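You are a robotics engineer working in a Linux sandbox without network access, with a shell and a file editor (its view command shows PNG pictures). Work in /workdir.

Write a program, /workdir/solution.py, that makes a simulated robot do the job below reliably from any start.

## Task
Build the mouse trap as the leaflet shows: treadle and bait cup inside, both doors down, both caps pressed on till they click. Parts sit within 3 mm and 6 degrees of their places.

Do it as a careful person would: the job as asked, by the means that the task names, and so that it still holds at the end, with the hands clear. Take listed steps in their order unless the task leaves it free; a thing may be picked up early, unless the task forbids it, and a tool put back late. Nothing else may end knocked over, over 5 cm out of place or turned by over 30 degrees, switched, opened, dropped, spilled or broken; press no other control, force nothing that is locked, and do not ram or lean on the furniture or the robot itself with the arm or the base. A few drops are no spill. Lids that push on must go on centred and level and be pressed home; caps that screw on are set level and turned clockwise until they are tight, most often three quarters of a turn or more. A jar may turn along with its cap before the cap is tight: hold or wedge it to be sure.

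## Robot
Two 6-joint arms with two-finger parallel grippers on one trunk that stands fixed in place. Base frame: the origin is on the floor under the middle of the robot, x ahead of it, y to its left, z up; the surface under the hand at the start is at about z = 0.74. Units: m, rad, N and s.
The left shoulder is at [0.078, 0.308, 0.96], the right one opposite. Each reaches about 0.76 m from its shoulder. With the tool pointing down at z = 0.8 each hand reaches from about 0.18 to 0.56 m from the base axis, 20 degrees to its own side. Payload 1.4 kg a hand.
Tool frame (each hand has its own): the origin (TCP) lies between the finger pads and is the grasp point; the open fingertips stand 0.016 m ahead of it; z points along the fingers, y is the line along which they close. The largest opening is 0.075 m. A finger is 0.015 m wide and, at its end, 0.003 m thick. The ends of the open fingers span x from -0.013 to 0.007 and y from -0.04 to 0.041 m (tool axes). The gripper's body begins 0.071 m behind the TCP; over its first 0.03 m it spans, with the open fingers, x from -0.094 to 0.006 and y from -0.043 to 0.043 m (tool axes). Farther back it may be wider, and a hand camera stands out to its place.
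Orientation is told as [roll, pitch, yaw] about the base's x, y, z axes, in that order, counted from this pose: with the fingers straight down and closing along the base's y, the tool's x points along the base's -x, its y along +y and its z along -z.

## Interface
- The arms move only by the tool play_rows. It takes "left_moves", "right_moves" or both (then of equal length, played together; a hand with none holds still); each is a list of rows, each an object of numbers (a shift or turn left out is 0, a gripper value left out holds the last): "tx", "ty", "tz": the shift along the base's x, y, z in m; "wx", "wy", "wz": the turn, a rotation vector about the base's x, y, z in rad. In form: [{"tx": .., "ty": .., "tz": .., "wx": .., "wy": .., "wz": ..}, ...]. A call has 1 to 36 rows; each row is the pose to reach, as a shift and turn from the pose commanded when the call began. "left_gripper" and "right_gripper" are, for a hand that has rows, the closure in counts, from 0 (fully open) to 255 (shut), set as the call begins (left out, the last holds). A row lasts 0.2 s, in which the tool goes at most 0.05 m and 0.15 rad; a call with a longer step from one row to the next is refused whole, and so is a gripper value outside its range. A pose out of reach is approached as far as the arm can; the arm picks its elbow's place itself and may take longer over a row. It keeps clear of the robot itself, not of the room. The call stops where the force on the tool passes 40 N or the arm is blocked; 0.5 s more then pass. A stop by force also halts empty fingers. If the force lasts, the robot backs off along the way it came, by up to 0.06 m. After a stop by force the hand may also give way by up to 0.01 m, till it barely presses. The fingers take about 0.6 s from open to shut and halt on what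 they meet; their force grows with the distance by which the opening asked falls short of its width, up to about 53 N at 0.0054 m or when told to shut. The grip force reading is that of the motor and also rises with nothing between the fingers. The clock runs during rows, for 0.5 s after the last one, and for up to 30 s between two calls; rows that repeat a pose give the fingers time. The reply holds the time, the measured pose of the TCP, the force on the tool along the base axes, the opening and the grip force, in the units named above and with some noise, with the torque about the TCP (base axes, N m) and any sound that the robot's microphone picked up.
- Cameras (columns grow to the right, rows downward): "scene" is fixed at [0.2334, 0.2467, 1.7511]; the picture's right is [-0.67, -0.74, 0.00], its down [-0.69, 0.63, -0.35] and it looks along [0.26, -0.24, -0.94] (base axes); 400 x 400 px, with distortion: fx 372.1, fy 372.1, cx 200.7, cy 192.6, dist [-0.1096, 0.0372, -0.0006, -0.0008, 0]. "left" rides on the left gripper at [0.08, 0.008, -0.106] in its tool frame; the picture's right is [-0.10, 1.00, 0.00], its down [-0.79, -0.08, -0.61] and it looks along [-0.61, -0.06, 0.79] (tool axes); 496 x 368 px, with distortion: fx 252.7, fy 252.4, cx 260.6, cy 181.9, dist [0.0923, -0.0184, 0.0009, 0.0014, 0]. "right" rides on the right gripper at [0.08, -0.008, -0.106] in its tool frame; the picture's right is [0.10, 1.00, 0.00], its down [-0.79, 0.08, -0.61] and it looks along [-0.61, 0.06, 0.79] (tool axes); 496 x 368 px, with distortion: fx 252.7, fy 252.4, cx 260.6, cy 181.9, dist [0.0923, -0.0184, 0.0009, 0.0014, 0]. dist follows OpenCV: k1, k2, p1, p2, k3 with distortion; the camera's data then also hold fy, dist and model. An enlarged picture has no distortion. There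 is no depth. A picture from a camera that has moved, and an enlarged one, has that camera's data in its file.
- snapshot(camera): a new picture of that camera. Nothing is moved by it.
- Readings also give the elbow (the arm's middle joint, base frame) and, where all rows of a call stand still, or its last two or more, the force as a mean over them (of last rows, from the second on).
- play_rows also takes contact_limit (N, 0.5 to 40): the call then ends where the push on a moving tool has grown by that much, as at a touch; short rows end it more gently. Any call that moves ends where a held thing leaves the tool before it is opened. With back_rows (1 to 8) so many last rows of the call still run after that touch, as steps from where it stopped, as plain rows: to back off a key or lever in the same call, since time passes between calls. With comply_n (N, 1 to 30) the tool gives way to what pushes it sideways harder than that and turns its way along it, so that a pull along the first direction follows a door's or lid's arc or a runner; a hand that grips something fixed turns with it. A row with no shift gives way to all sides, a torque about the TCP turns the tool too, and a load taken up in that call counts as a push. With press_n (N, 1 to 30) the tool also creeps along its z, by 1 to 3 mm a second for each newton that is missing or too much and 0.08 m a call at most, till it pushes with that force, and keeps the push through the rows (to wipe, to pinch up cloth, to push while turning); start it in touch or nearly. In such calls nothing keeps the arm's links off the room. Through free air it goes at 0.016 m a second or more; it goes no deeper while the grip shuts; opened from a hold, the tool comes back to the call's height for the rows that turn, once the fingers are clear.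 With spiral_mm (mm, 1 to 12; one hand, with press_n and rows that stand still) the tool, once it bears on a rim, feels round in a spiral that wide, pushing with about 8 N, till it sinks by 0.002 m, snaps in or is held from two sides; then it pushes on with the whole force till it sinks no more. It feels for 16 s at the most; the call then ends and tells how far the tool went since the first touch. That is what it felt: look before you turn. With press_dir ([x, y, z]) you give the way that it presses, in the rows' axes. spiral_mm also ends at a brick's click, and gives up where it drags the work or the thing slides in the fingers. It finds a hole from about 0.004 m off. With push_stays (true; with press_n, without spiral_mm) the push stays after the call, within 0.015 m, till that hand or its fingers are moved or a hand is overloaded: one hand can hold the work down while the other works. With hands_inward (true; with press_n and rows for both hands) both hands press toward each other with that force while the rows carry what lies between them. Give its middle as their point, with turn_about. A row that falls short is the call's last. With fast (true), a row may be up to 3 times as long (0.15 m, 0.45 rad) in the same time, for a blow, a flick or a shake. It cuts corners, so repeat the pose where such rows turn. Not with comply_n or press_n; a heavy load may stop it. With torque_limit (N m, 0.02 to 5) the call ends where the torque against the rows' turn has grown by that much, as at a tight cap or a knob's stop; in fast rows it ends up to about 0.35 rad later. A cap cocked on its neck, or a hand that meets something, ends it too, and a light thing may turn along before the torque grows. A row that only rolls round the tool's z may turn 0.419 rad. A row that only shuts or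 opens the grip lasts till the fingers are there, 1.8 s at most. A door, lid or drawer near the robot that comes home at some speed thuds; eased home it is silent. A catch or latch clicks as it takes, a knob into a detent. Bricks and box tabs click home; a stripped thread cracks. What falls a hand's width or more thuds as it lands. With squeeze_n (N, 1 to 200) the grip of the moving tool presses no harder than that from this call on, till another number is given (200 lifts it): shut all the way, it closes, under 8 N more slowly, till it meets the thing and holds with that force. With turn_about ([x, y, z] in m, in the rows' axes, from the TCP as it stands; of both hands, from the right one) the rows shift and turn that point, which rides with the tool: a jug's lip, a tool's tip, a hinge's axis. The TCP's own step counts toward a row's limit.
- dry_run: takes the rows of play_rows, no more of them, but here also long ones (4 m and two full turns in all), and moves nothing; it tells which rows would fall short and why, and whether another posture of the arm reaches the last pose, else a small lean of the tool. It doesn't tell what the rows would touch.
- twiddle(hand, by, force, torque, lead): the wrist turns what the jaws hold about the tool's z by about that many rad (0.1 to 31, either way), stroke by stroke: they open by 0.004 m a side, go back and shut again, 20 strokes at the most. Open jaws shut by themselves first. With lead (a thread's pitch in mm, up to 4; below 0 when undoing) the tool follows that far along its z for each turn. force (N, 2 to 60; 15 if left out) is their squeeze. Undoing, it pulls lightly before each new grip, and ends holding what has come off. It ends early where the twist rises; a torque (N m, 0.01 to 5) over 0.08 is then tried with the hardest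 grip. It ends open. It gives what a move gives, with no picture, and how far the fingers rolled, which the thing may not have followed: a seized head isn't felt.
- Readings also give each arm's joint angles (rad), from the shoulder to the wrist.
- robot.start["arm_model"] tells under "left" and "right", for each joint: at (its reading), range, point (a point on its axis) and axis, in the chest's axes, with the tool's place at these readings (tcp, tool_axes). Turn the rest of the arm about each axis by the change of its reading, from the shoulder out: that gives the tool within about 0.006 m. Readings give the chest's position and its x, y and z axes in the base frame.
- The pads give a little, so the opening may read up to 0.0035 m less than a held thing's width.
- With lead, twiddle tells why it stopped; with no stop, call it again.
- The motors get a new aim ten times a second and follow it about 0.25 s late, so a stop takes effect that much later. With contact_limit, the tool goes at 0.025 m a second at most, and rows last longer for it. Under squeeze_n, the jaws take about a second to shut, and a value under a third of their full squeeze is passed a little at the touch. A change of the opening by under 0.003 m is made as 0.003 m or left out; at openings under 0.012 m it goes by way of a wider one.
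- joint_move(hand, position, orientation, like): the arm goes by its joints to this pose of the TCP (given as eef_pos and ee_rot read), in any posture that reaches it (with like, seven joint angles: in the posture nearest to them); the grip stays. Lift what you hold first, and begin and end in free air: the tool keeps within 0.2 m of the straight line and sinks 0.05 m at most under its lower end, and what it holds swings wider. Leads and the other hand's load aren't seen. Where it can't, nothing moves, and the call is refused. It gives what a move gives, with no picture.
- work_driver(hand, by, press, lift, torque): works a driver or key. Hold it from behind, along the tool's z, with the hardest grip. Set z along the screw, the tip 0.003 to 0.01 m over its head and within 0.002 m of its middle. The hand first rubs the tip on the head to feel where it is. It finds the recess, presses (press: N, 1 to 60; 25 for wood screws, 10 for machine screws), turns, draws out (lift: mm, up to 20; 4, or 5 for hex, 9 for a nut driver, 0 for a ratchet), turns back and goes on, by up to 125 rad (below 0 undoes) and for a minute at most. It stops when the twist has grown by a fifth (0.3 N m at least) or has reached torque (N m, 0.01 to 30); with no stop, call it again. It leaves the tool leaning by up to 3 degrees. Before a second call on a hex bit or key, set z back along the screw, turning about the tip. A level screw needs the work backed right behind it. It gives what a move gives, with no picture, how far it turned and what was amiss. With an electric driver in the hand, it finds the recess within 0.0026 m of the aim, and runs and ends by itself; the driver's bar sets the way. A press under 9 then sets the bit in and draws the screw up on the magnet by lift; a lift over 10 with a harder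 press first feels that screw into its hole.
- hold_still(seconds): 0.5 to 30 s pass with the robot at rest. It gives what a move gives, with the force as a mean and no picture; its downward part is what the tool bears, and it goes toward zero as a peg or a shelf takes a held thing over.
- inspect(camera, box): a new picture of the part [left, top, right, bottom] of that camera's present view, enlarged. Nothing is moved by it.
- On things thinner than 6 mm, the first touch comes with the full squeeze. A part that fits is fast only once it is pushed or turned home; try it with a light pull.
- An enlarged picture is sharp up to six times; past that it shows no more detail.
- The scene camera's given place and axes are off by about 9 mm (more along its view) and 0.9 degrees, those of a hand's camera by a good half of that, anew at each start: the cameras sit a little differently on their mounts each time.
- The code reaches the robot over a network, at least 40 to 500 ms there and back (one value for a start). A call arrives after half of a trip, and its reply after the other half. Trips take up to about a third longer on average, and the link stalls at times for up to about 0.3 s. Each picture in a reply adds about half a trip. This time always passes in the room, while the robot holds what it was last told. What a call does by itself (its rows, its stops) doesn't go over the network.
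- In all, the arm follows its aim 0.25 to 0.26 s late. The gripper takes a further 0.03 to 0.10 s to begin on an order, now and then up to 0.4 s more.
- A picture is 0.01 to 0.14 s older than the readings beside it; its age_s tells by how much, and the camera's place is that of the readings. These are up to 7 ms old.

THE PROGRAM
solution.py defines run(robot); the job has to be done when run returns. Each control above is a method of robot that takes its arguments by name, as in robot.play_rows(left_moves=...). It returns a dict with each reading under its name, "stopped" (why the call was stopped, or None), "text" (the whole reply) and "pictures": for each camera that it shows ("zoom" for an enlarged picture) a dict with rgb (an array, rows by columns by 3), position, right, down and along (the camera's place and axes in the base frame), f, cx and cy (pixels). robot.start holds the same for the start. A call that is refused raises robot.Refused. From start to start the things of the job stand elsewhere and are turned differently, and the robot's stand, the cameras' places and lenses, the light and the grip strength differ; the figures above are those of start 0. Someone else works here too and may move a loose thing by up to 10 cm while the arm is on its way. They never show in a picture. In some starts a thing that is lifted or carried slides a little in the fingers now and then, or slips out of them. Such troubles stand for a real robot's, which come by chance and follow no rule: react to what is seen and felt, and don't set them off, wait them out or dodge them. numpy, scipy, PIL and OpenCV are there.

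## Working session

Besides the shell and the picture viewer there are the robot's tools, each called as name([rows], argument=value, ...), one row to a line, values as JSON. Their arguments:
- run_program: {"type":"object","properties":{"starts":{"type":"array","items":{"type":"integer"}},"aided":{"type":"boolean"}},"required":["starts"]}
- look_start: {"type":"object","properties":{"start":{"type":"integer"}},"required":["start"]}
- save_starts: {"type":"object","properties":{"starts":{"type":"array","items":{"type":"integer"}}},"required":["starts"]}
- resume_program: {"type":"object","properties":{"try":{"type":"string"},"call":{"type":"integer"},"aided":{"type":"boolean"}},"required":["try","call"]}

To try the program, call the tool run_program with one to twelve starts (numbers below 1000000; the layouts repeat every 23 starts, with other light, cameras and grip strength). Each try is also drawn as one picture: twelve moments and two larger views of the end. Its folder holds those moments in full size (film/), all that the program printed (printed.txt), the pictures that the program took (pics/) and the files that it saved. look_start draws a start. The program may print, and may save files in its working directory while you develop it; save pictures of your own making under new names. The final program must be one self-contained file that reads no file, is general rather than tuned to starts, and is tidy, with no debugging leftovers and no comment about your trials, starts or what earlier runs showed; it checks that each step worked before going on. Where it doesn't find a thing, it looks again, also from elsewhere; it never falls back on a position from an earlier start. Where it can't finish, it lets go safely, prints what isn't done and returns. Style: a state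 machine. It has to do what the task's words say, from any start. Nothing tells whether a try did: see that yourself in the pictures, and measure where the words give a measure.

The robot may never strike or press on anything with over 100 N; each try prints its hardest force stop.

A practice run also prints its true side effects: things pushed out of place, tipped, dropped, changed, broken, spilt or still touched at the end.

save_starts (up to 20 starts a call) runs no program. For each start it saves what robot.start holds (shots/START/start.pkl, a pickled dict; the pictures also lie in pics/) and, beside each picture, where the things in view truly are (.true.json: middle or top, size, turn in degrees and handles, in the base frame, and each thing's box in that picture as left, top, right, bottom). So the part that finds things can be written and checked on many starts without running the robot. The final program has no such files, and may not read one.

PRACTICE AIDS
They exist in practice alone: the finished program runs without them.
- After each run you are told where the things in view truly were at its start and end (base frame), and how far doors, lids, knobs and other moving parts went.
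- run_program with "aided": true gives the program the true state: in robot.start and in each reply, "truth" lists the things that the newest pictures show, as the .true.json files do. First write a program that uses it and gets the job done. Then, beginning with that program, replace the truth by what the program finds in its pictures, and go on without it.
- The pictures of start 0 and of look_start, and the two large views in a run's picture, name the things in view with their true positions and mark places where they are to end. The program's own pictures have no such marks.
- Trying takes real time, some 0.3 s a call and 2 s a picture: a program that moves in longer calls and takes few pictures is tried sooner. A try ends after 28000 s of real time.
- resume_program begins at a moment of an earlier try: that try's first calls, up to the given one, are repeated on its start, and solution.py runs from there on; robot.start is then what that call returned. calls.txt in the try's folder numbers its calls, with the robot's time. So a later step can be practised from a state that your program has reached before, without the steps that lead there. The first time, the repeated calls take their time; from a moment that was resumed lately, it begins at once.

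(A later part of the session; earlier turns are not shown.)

```bash
cd /workdir; wc -l src/*.py; diff -r src_039 src | head -300
```

```text
   177 src/a_geo.py
   325 src/b_shape.py
   267 src/c_vis.py
   281 src/d_rig.py
   196 src/e_kinds.py
   283 src/f_find.py
   193 src/g_world.py
   501 src/h_plan.py
   260 src/i_eyes.py
   598 src/j_job.py
  3081 total
diff -r src_039/f_find.py src/f_find.py
67a68
>     rough tells that the camera's pose may be off by some degrees.
70,71c71,72
<     def __init__(self, view, camera, table, known=(), bases=()):
<         self.view, self.camera, self.back, self.table = view, camera, inv(camera), table
---
>     def __init__(self, view, camera, table, known=(), bases=(), rough=False):
>         self.view, self.camera, self.back, self.table, self.rough = view, camera, inv(camera), table, rough
148c149,150
<         match = fit([view], shape, self.back @ T, on_table(T, 5, 1 if kind.round else 6), self.screens, (4, 2.5, 1.5))
---
>         prior = on_table(T, 15, 8, 12) if self.rough else on_table(T, 5, 1 if kind.round else 6)
>         match = fit([view], shape, self.back @ T, prior, self.screens, (8, 6, 5) * self.rough + (4, 2.5, 1.5))
diff -r src_039/i_eyes.py src/i_eyes.py
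100c100
<         """Finds the board, with all that is built on it, in a view of the scene camera; tells whether it is found."""
---
>         """Finds the board, with all that is built on it, in a view from afar; tells whether it is found."""
110,111c110,112
<             expected = calibration.expect(lambda: inv(calibration.scene()) @ calibration.board())
<             calibration.absorb(expected, fit([view], kind.shape, expected[0], np.linalg.inv(expected[2])))
---
>             if np.allclose(camera, calibration.scene()):
>                 expected = calibration.expect(lambda: inv(calibration.scene()) @ calibration.board())
>                 calibration.absorb(expected, fit([view], kind.shape, expected[0], np.linalg.inv(expected[2])))
diff -r src_039/j_job.py src/j_job.py
10c10
< HEADINGS = {"left": (0, 0.5, 1.0), "right": (0, 0.5)}
---
> HEADINGS, GRAZING = {"left": (0, 0.5, 1.0), "right": (0, 0.5)}, 20 * DEG
35a36
>     by_hand tells that the hands' cameras stand in for a scene camera that shows too little.
46a48
>         self.by_hand = self.calibration.scene()[2, 2] > -np.sin(GRAZING)
120a123,138
>     def high_views(self):
>         """Views of the hands' cameras from the waiting postures, which are clear of all that stands on the table."""
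>         views = []
>         for hand in self.hands:
>             for heading in HEADINGS[hand.name]:
>                 with suppress(NoWay):
>                     self.park(self.other(hand), resting(0))
>                     self.park(hand, resting(heading))
>                     views.append(self.eyes.hand_view(hand))
>         for view, camera in views:
>             self.world.table.take_in(view, camera)
>         yield from views
> 
>     def overviews(self):
>         return self.high_views() if self.by_hand else self.scene_views()
> 
144c162
<         """Where a lost part may be: where it was last, and where the scene camera shows its colour."""
---
>         """Where a lost part may be: where it was last, and where an overview shows its colour."""
148c166
<         for view, camera in self.scene_views():
---
>         for view, camera in self.overviews():
150c168
<             for place, _ in sight.spots(kind, sight.evidence(kind, kind.look.gloss / 2))[:2]:
---
>             for place, _ in [] if sight.wood is None else sight.spots(kind, sight.evidence(kind, kind.look.gloss / 2))[:2]:
187,189c205,209
<         self.world.forget(self.world.board or Thing(BOARD, None))
<         self.world.board = None
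<         for view, camera in self.scene_views():
---
>         world = self.world
>         world.forget(world.board or Thing(BOARD, None))
>         world.board = None
>         world.table.start_anew()
>         for view, camera in self.overviews():
191c211
<             if (self.world.board or self.eyes.find_board(view, camera)) and self.world.of(LEAFLET):
---
>             if (world.board or self.eyes.find_board(view, camera)) and (world.of(LEAFLET) or self.by_hand):
192a213
>         self.by_hand = not self.by_hand
214,216c235,237
<         view, camera = next(self.scene_views())
<         self.eyes.find_leaflet(view, camera)
<         self.eyes.take_stock(view, camera)
---
>         for view, camera in islice(self.overviews(), None if self.by_hand else 1):
>             self.eyes.find_leaflet(view, camera)
>             self.eyes.take_stock(view, camera)
221c242
<         for views in self.scene_views(), self.hand_views():
---
>         for views in self.overviews(), self.hand_views():
258c279
<         for view, camera in self.scene_views():
---
>         for view, camera in self.overviews():
259a281
>                 self.eyes.audit(view, camera, [thing for thing in self.world.of(*PARTS) if thing not in loads])
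261d282
<         self.eyes.audit(view, camera, [thing for thing in self.world.of(*PARTS) if thing not in loads])
```

```bash
cd /workdir; cat src/j_job.py
```

```text
# ---------------------------------------------------------------- the state machine

MOST_TROUBLES, MOST_PLANS, MOST_SEARCHES = 14, 60, 5
# How a part is tried each time that it has caught on something: mm away from the camera, mm aside, degrees turned.
PROBES = [(0, 0, 0), (0, 0, 0), (1.2, 0, 0), (-1.2, 0, 0), (0, 0, 0), (0, 0.7, 0.9), (0, -0.7, -0.9),
          (0, 1, 0), (0, -1, 0), (2.4, 0, 0), (-2.4, 0, 0)]
PRESSES, FIRM, LIGHT = (3, 7, 11, 15, 21, 28), 11, 3
HEADINGS, GRAZING = {"left": (0, 0.5, 1.0), "right": (0, 0.5)}, 20 * DEG


def square(middle, dx, dy):
    """The corners of a patch of the table."""
    return np.array([(middle[0] + x, middle[1] + y, TABLE_Z) for x in (-dx, dx) for y in (-dy, dy)])


def offset(shape, A, B):
    """How far the lower corners of a shape lie apart at two poses: sideways at most, and in height on average."""
    foot = shape.hull[shape.hull[:, 2] < shape.low[2] + 3 * MM]
    if np.ptp(foot, axis=0).max() < 0.03:
        foot = foot.mean(0, keepdims=True)
    d = apply(A, foot) - apply(B, foot)
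    return np.linalg.norm(d[:, :2], axis=1).max(), d[:, 2].mean()


class NoWay(Trouble):
    """An arm cannot get to where it should go."""


class Job:
    """Each state is a method that returns the next state. A state that cannot go on raises Trouble.

    pick and place are the holds of the present move, and busy is the one of them that is being worked on.
    exit is the way on which the load leaves where it is, and goal is its seat as the hand's camera sees it.
    by_hand tells that the hands' cameras stand in for a scene camera that shows too little.
    """

    def __init__(self, robot):
        self.robot, self.world = robot, World()
        self.calibration = Calibration(View(robot.start["pictures"]["scene"]).T)
        self.hands = [Hand(robot, name, self.calibration) for name in SIDE]
        self.eyes = Eyes(robot, self.world, self.hands, self.calibration)
        self.planner = Planner(self.world, self.hands)
        self.pick = self.place = self.busy = self.goal = self.exit = None
        self.troubles = self.jams = self.plans = self.reroutes = self.searches = 0
        self.calibrated, self.pressed = False, set()
        self.by_hand = self.calibration.scene()[2, 2] > -np.sin(GRAZING)

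    def run(self):
        state = self.locate
        while state:
            try:
                state = state()
            except (Trouble, self.robot.Refused) as trouble:
                print(f"{state.__name__}: {trouble}")
                self.troubles += 1
                state = self.recover if self.troubles <= MOST_TROUBLES else self.give_up

    # ------------------------------------------------------------ moves that several states share

    def other(self, hand):
        return self.hands[hand is self.hands[0]]

    def route(self, hand, start, goal):
        way = self.world.route(hand, start, goal, self.other(hand))
        if way is None:
            raise NoWay("there is no clear way")
        return way

    def travel(self, hand, goal):
        hand.travel(self.route(hand, hand.joints(), goal), 0.04)

    def way_out(self, hand):
        """Joint angles that take the hand, with what it holds, up above all that stands on the table."""
        height = SAFE_Z + 0.02 - min(lowest(shape, hand.tool() @ at) for shape, at in hand.bodies())
        if height < 0.005:
            return [hand.joints()]
        for slant, share in product((0, 1.3), (0.9, 0.6, 0.3, 0.1)):
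            way = way_up(hand, hand.tool(), share * height, height, slant)
            if way and not any(self.world.by_frame(gripper_shape(hand.width), forward(hand.name, q), 6 * MM) for q in way[2:]):
                return way
        return [hand.joints() + 0.4 * (resting(0) - hand.joints()) * [0, 1, 1, 1, 0, 0]]

    def back_off(self, hand):
        if np.abs(self.way_out(hand)[-1] - hand.joints()).max() > 0.001:
            hand.relax()
            hand.travel(self.way_out(hand), 0.008)

    def bring(self, place, way_out):
        """Takes the load from here, by the way out, to above its place, as low as the things under it allow."""
        hand = place.hand
        way = [*way_out, *self.route(hand, way_out[-1], place.upper[-1]), *([] if place.seat else place.way[:-6:-1])]
        hand.travel(self.world.lowered(hand, way), 0.022)

    def park(self, hand, posture=None):
        if posture is None:
            posture = self.world.parking(hand.name)
        if np.abs(hand.joints() - posture).max() < 0.12:
            return
        if self.world.board:
            self.travel(hand, posture)
        else:
            hand.travel([posture], 0.04)

    def scene_views(self):
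        """Views of the scene camera, the arms standing each time where they hide least of what is not yet seen."""
        eye = self.calibration.scene()[:3, 3]
        x, y = np.mgrid[0.2:0.72:0.03, -0.5:0.55:0.03].reshape(2, -1)
        rays = unit(np.c_[x, y, np.full(len(x), TABLE_Z)] - eye)
        for _ in range(3):
            unseen = np.zeros(len(rays), bool)
            for hand in sorted(self.hands, key=lambda hand: -np.abs(hand.joints() - REST)[1:].sum()):
                centres = balls(hand.name, np.array([resting(heading) for heading in HEADINGS[hand.name]]))
                hidden = (np.linalg.norm(np.cross(centres[:, :, None] - eye, rays), axis=-1) < RADII[:, None] + 0.03).any(1)
                best = np.argmin(hidden.sum(1))
                with suppress(NoWay):
                    self.park(hand, resting(HEADINGS[hand.name][best]))
                unseen |= hidden[best]
            yield self.eyes.scene_view()
            rays = rays[unseen]

    def high_views(self):
        """Views of the hands' cameras from the waiting postures, which are clear of all that stands on the table."""
        views = []
        for hand in self.hands:
            for heading in HEADINGS[hand.name]:
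                with suppress(NoWay):
                    self.park(self.other(hand), resting(0))
                    self.park(hand, resting(heading))
                    views.append(self.eyes.hand_view(hand))
        for view, camera in views:
            self.world.table.take_in(view, camera)
        yield from views

    def overviews(self):
        return self.high_views() if self.by_hand else self.scene_views()

    def lookouts(self, hand, points, count):
        """Takes the hand to postures from which its camera sees these points, and yields it at each."""
        self.park(self.other(hand))
        for q in self.planner.viewpoints(hand, points, count, self.other(hand)):
            self.travel(hand, q)
            yield hand

    def nearest_first(self, point):
        return sorted(self.hands, key=lambda hand: np.linalg.norm(arm_base(hand.name) - point))

    def board_lookouts(self, count):
        board = self.world.board
        for hand in self.nearest_first(board.T[:3, 3]):
            yield from self.lookouts(hand, apply(board.T, board.shape.corners[0]), count)

    def hand_views(self):
        """Views of the hands' cameras over all of the table."""
        for hand in self.hands:
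            for x, y in (0.35, 0.12), (0.6, 0.12), (0.55, 0.4), (0.28, 0.45):
                for _ in self.lookouts(hand, square((x, y * SIDE[hand.name]), 0.1, 0.15), 1):
                    yield self.eyes.hand_view(hand)

    def hunting_grounds(self, lost):
        """Where a lost part may be: where it was last, and where an overview shows its colour."""
        world, kind = self.world, lost.kind
        grounds = [] if lost.T is None else [apply(lost.T, lost.shape.middle)]
        yield from grounds
        for view, camera in self.overviews():
            sight = Sight(view, camera, world.table, world.of(LEAFLET, BOARD, *PARTS))
            for place, _ in [] if sight.wood is None else sight.spots(kind, sight.evidence(kind, kind.look.gloss / 2))[:2]:
                if all(np.linalg.norm((place - other)[:2]) > 0.06 for other in grounds):
                    grounds.append(place)
                    yield place

    def unconfirmed(self, seats):
        """Those of the filled seats whose parts the hands' cameras do not show in them."""
        lookouts = self.board_lookouts(2)
        while seats and (hand := next(lookouts, None)):
            seats = [seat for seat in seats if not self.eyes.sees_seated(hand, seat, self.world.built[seat])]
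        return seats

    def astray(self):
        """Whether the load has slid in the fingers, or its seat has moved, too far for the planned way."""
        place = self.place
        slid, turned = gap(PAD, place.hand.hold @ place.grip.G @ PAD)
        moved, swung = gap(self.world.board.T @ place.local, place.T) if place.seat else (0, 0)
        return slid > 5 * MM or turned > 6 * DEG or moved > 12 * MM or swung > 8 * DEG

    def sight_goal(self, free=True):
        """Measures the held thing and the board, and from them where the thing has to go."""
        hand = self.place.hand
        seen = self.eyes.measure_board(hand, [hand.picture(), self.eyes.measure_held(hand, free)], learn=free)
        if seen is None:
            raise Trouble("the board is not seen")
        if free and hand.load.quality < 0.3:
            raise Trouble(f"the {hand.load.kind.name} is not seen in the fingers")
        hand.reckon(seen @ self.place.local @ inv(self.goal), free)
        self.goal = seen @ self.place.local

    def off_goal(self):
        hand = self.place.hand
        return offset(hand.load.shape, hand.tool() @ hand.hold, self.goal)

    # ------------------------------------------------------------ getting to know the table

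    def locate(self):
        world = self.world
        world.forget(world.board or Thing(BOARD, None))
        world.board = None
        world.table.start_anew()
        for view, camera in self.overviews():
            self.eyes.find_leaflet(view, camera)
            if (world.board or self.eyes.find_board(view, camera)) and (world.of(LEAFLET) or self.by_hand):
                return self.calibrate
        self.by_hand = not self.by_hand
        raise Trouble("the board or the leaflet is not found")

    def calibrate(self):
        board = self.world.board
        for hand in self.hands:
            self.park(self.other(hand))
            fingers = good = 0
            for width in OPEN, 0.05, 0.025:
                hand.grip(width)
                fingers += self.eyes.measure_fingers(hand)
            for _ in self.lookouts(hand, apply(board.T, board.shape.corners[0]), 9):
                view = hand.picture(apply(board.T, board.shape.hull), 20 if good > 1 else 60)
                good += self.eyes.measure_board(hand, [view], 0.1) is not None
                fingers = fingers or self.eyes.measure_fingers(hand)
                if good == 5:
                    break
            if good < 3 or not fingers:
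                raise Trouble("the hand's camera does not find the board or the fingers")
            self.eyes.settle_flip(hand)
        self.calibrated = True
        self.world.table.start_anew()
        for view, camera in islice(self.overviews(), None if self.by_hand else 1):
            self.eyes.find_leaflet(view, camera)
            self.eyes.take_stock(view, camera)
        return self.survey

    def survey(self):
        """Looks for the missing parts, standing on the table. Those that are not found may have fallen."""
        for views in self.overviews(), self.hand_views():
            while self.world.missing() and (lookout := next(views, None)):
                self.eyes.take_stock(*lookout)
        self.world.presume_fallen()
        return self.plan

    def hunt(self):
        """Looks for a part that may have fallen."""
        world = self.world
        lost = world.lost.pop(0)
        kind, seats = lost.kind, [seat for seat in world.open_seats() if seat.kind is lost.kind]
        for ground in self.hunting_grounds(lost):
            for hand in self.nearest_first(ground):
                sights = [self.eyes.close_sight(hand, kind) for _ in self.lookouts(hand, square(ground, 0.07, 0.07), 3)]
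                sights = [sight for sight in sights if sight.wood is not None]
                likely = [world.board.T @ seat.T @ R for seat in seats for R in kind.turns[:2]]
                T = Hunt(kind, sights, world.of(LEAFLET, BOARD, *PARTS)).search(ground, likely) if len(sights) > 1 else None
                if T is not None:
                    local = inv(world.board.T) @ T
                    seat = next((seat for seat in seats if seat.takes(local)), None)
                    if seat and (kind is not CAP or seat in self.pressed):
                        world.build_in(seat, local)
                    else:
                        world.add(kind, kind.at_rest(T))
                    return self.plan
        return self.seek_anew(f"The {kind.name} is nowhere to be seen.")

    def seek_anew(self, reason):
        print(reason)
        self.searches += 1
        return self.plan if self.searches < MOST_SEARCHES else self.give_up

    def find_board(self):
        """After a trouble: makes sure where the board and the loose parts are."""
        loads = [hand.load for hand in self.hands if hand.load]
        if self.world.board in loads:
            return self.reroute
        for view, camera in self.overviews():
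            if self.eyes.find_board(view, camera):
                self.eyes.audit(view, camera, [thing for thing in self.world.of(*PARTS) if thing not in loads])
                break
        self.calibration.loosen_board(3 * MM)
        if loads:
            return self.reroute
        if not any(self.eyes.measure_board(hand, [hand.picture()], 0.05) is not None for hand in self.board_lookouts(2)):
            raise Trouble("the board is not seen")
        return self.verify

    def verify(self):
        """Looks over the parts that are built in, as long as the tunnel does not shut them in."""
        if not any(seat.kind is TUNNEL for seat in self.world.built):
            for seat in self.unconfirmed(list(self.world.built)):
                self.world.reopen(seat)
        return self.plan

    # ------------------------------------------------------------ moving one thing

    def plan(self):
        if not self.world.open_seats():
            return self.review
        if self.world.lost:
            return self.hunt
        if self.world.missing():
            return self.survey
        self.plans += 1
        if self.plans == MOST_PLANS:
            return self.give_up
        move, kind = self.planner.next_move(), self.world.open_seats()[0].kind
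        if not move:
            for thing in self.world.of(kind):
                self.world.miss(thing)
            return self.seek_anew(f"There is no way to fetch the {kind.name}.")
        self.pick, self.place = move
        return self.approach

    def approach(self):
        pick, hand, thing = self.pick, self.pick.hand, self.pick.thing
        self.busy, self.reroutes = pick, 0
        self.world.move(thing, pick.T)
        self.park(self.other(hand))
        hand.grip(pick.opening)
        self.travel(hand, pick.way[-1])
        if thing is self.world.board:
            if self.eyes.measure_board(hand, [hand.picture()], 0.1) is None:
                return self.find_board
        elif not self.eyes.find_again(hand, thing) and thing.kind.stands(thing.T):
            self.world.miss(thing)
            return self.plan
        distance, angle = gap(thing.T, pick.T)
        if distance > 0.025 or angle > 15 * DEG or self.world.missing():
            return self.plan
        if distance > 5 * MM or angle > 6 * DEG:
            again = self.planner.hold(hand, thing, pick.grip, thing.T)
            if not again or again.blockers or gap(again.T, pick.T)[1] > 20 * DEG:
                return self.withdraw
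            self.pick = self.busy = again
        return self.grasp

    def grasp(self):
        pick, hand, thing = self.pick, self.pick.hand, self.pick.thing
        above, goal, via = shift(z=pick.rise), thing.T @ pick.grip.G, pick.upper[::-1]
        for _ in range(4):
            hand.settle(above @ goal, via)
            seen, via = self.eyes.measure_loose(hand, thing), []
            if seen is None and not thing.kind.stands(thing.T):
                self.world.lose(thing)
            if seen is None or gap(thing.T, pick.T)[0] > 12 * MM or gap(thing.T, pick.T)[1] > 15 * DEG:
                return self.withdraw
            hand.reckon(seen @ pick.grip.G @ inv(goal))
            goal = seen @ pick.grip.G
            if gap(hand.tool(), above @ goal)[0] < 2 * MM:
                break
        if self.place.track:
            hand.descend(shift(z=-0.01) @ goal)
            return self.drag
        if hand.descend(goal) > 3 * MM:
            raise Trouble(f"the fingers do not get down to the {thing.kind.name}")
        hand.grip(0, thing.kind.squeeze)
        if not max(pick.grip.width - 4.5 * MM, pick.grip.width / 3) < hand.width < pick.grip.after.width + 4 * MM:
            hand.grip(pick.opening)
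            raise Trouble(f"the fingers do not hold the {thing.kind.name} as they should")
        slip = log6(inv(hand.tool() @ PAD) @ goal @ PAD) * [1, 0, 1, 0, 1, 0]
        hand.take(thing, PAD @ exp6(slip) @ inv(PAD) @ inv(pick.grip.after.G))
        self.busy, self.jams = self.place, 0
        if thing.kind is CAP and self.place.seat and gap(thing.T, self.place.T)[0] < 7 * MM:
            self.goal = thing.kind.like(self.place.T, thing.T)
            self.place.local = inv(self.world.board.T) @ self.goal
            return self.press
        return self.lift

    def drag(self):
        """Draws a thing along the table under the shut fingers, which keep a light push on it unless they slide off."""
        place, hand, thing = self.place, self.place.hand, self.place.thing
        start, touch = hand.aimed(), hand.tool()[2, 3]
        for moved in place.track:
            hand.glide(shift(z=(hand.tool() - start)[2, 3] - 6 * MM) @ moved @ start)
            if hand.tool()[2, 3] < touch - 8 * MM:
                break
        else:
            thing.T = place.track[-1] @ thing.T
        hand.relax()
        hand.rise(place.rise, place.upper)
        self.planner.failed.append(self.pick)
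        if not self.eyes.find_again(hand, thing):
            self.world.lose(thing)
        return self.plan

    def withdraw(self):
        self.planner.failed.append(self.pick)
        self.pick.hand.travel(self.pick.upper, 0.02)
        return self.plan

    def lift(self):
        pick, hand = self.pick, self.pick.hand
        hand.rise(pick.rise)
        self.eyes.measure_held(hand)
        self.exit = pick.upper
        return self.carry

    def reroute(self):
        """Plans anew for the thing in the fingers. If that has happened often, the thing is put down."""
        pick, seat = self.pick, (self.place.onward or self.place).seat
        self.park(self.other(pick.hand))
        self.eyes.measure_held(pick.hand)
        self.exit = self.way_out(pick.hand)
        self.reroutes += 1
        place = self.reroutes < 6 and self.planner.reroute(pick, seat if self.reroutes < 3 else None)
        if not place:
            print(f"There is no place for the {pick.thing.kind.name}.")
            return self.give_up
        self.busy = self.place = place
        self.jams = 0
        return self.carry

    def carry(self):
        place, hand = self.place, self.place.hand
        if self.astray():
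            return self.reroute
        self.bring(place, self.exit)
        if not place.seat:
            return self.set_down
        if (self.eyes.measure_board(hand, [hand.picture()], 0.1) is None
                and hand.sees_little(self.world.board, hand.tool(), hand.load, hand.hold) < 0.5):
            raise Trouble("the board is not seen")
        self.eyes.measure_held(hand)
        if self.astray():
            return self.reroute
        self.goal = self.world.board.T @ place.local
        hand.settle(shift(z=place.rise - 0.005) @ self.goal @ inv(hand.hold), place.upper[::-1])
        self.sight_goal()
        return self.line_up

    def set_down(self):
        place, hand = self.place, self.place.hand
        hand.settle(shift(z=place.rise) @ place.T @ inv(hand.hold))
        hand.reckon(np.eye(4))
        self.eyes.measure_held(hand)
        if self.astray():
            return self.reroute
        if place.swung:
            return self.pivot
        hand.descend(shift(z=-12 * MM) @ place.T @ inv(hand.hold))
        return self.release

    def pivot(self):
        """Swings a door in the lightly shut fingers, its foot on the table, till it lies along them."""
        place, swung, hand = self.place, self.place.swung, self.place.hand
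        start = place.T @ inv(hand.hold)
        sweep = (swung.T @ swung.grip.G - place.T @ place.grip.G)[:3, 3]
        hand.descend(shift(z=3 * MM) @ start)
        hand.grip(0, LIGHT)
        way = [shift(*sweep * [share, share, (share + 3 * share ** 2) / 4]) @ start for share in np.linspace(0, 1, 7)]
        hand.go(hand.steps([hand.solve(T) for T in way + way[-1:] * 2], STEP))
        hand.grip(0)
        hand.take(place.thing, inv(way[-1]) @ swung.T)
        hand.trust(hand.hold, 2, 3)
        self.pick, self.place, self.busy = swung, place.onward, place.onward
        return self.lift

    def line_up(self):
        place, hand = self.place, self.place.hand
        for _ in range(5):
            if self.astray():
                return self.reroute
            hand.settle(shift(z=place.seat.gate) @ self.goal @ inv(hand.hold))
            self.sight_goal()
            if hand.looks >= 3 and self.off_goal()[0] < 1.5 * MM:
                break
        return self.insert

    def insert(self):
        """Lowers the part into its seat. Where it catches on something low down, it is felt into place."""
        place, hand = self.place, self.place.hand
        away = unit((self.goal - hand.camera())[:3, 3] * [1, 1, 0])
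        farther, aside, angle = np.multiply(PROBES[self.jams], (MM, MM, DEG))
        lead, down = farther * away + aside * np.cross(Z, away), (2 if place.seat.kind is CAP else -3) * MM
        for tries_left in 2, 1, 0:
            hand.descend(shift(*(lead + down * Z)) @ self.goal @ turn(2, angle) @ inv(hand.hold))
            self.sight_goal(free=False)
            side, height = self.off_goal()
            if place.seat.kind is CAP and height < 7 * MM:
                return self.press
            if height < 2.5 * MM:
                return self.release
            if height > place.seat.gate - 0.02 or side > 6 * MM or not tries_left:
                return self.unjam
            hand.feel(-np.copysign(1, (inv(self.goal) @ hand.tool() @ hand.hold)[1, 3]) * self.goal[:3, 1])

    def unjam(self):
        place, hand = self.place, self.place.hand
        self.jams += 1
        if self.jams == len(PROBES):
            raise Trouble(f"the {place.seat.kind.name} does not go into its place")
        hand.relax()
        hand.rise((self.goal @ inv(hand.hold) - hand.aimed())[2, 3] + place.seat.gate + 3 * MM)
        hand.trust(hand.hold, 0.6, 0.5)
        self.calibration.loosen_board(MM)
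        return self.line_up

    def press(self):
        """Pushes a cap on, harder and harder, till it clicks."""
        hand = self.place.hand
        for force in PRESSES:
            if not hand.press(self.goal @ inv(hand.hold), force) or "snap" in hand.heard and force >= FIRM:
                break
        hand.relax()
        if "snap" not in hand.heard:
            self.sight_goal(free=False)
            if self.off_goal()[1] > 1.2 * MM:
                return self.unjam
        self.pressed.add(self.place.seat)
        return self.release

    def release(self):
        place, hand, thing, world = self.place, self.place.hand, self.place.thing, self.world
        hand.relax()
        thing.T, hand.load, self.busy = hand.tool() @ hand.hold, None, None
        standing = thing.kind.stands(place.T) and thing.T[2, 2] > 0.95
        if standing:
            thing.T = thing.kind.levelled(thing.T)
        if thing is world.board:
            self.planner.board_moves += 1
            self.calibration.set_board(BOARD.levelled(thing.T), 4 * MM)
        elif not standing or thing.kind is DOOR:
            world.lose(thing)
        hand.grip(place.opening)
        if place.clear is not None:
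            hand.glide(hand.aimed() @ place.clear)
        if place.seat:
            hand.rise(0.03)
            return self.check
        hand.rise(place.rise, place.upper)
        if thing is world.board:
            if self.eyes.measure_board(hand, [hand.picture()], 0.03) is None:
                return self.find_board
            return self.verify
        if thing in world.things and not self.eyes.find_again(hand, thing):
            world.lose(thing)
        return self.plan

    def check(self):
        place, hand, world = self.place, self.place.hand, self.world
        self.calibration.loosen_board(0.3 * MM)
        seated = self.eyes.sees_seated(hand, place.seat, place.local)
        if seated:
            world.lost.remove(place.thing)
            world.build_in(place.seat, place.local)
        hand.rise(place.rise - 0.03, place.upper)
        if not seated:
            raise Trouble(f"the {place.seat.kind.name} is not seen in its place")
        return self.verify if [seat.kind for seat in world.open_seats()[:1]] == [TUNNEL] else self.plan

    # ------------------------------------------------------------ troubles and ending

    def recover(self):
        for hand in self.hands:
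            if hand.dropped():
                thing, hand.load, self.busy = hand.load, None, None
                thing.T = hand.tool() @ hand.hold
                if thing is self.world.board:
                    thing.T = BOARD.levelled(thing.T)
                    self.calibration.set_board(thing.T, 0.02)
                else:
                    self.world.lose(thing)
            self.back_off(hand)
        if self.busy:
            self.planner.failed.append(self.busy)
            self.busy = None
        return self.find_board if self.calibrated else self.locate

    def review(self):
        amiss = self.unconfirmed([seat for seat in self.world.built if seat.kind not in (TREADLE, CUP)])
        for hand in self.hands:
            with suppress(Trouble, self.robot.Refused):
                self.park(hand)
        print("Not seen in place at the last look: " + ", ".join(seat.kind.name for seat in amiss) if amiss
              else "The trap is built.")

    def give_up(self):
        """Puts down what is held, takes the hands away and tells what is left to do."""
        for hand in self.hands:
            if hand.load and not hand.dropped():
                with suppress(Trouble, self.robot.Refused):
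                    hand.relax()
                    self.bring(self.planner.reroute(self.pick, None) or self.pick, self.way_out(hand))
                with suppress(Trouble, self.robot.Refused):
                    hand.descend(shift(z=-0.012) @ laid(hand.load.shape, hand.tool() @ hand.hold) @ inv(hand.hold))
            with suppress(Trouble, self.robot.Refused):
                opening, hand.load = hand.width + 0.015 * bool(hand.load), None
                hand.relax()
                hand.grip(opening)
                self.back_off(hand)
        print("Not built in:", ", ".join(seat.kind.name for seat in self.world.open_seats()) or "nothing")


def run(robot):
    Job(robot).run()
```

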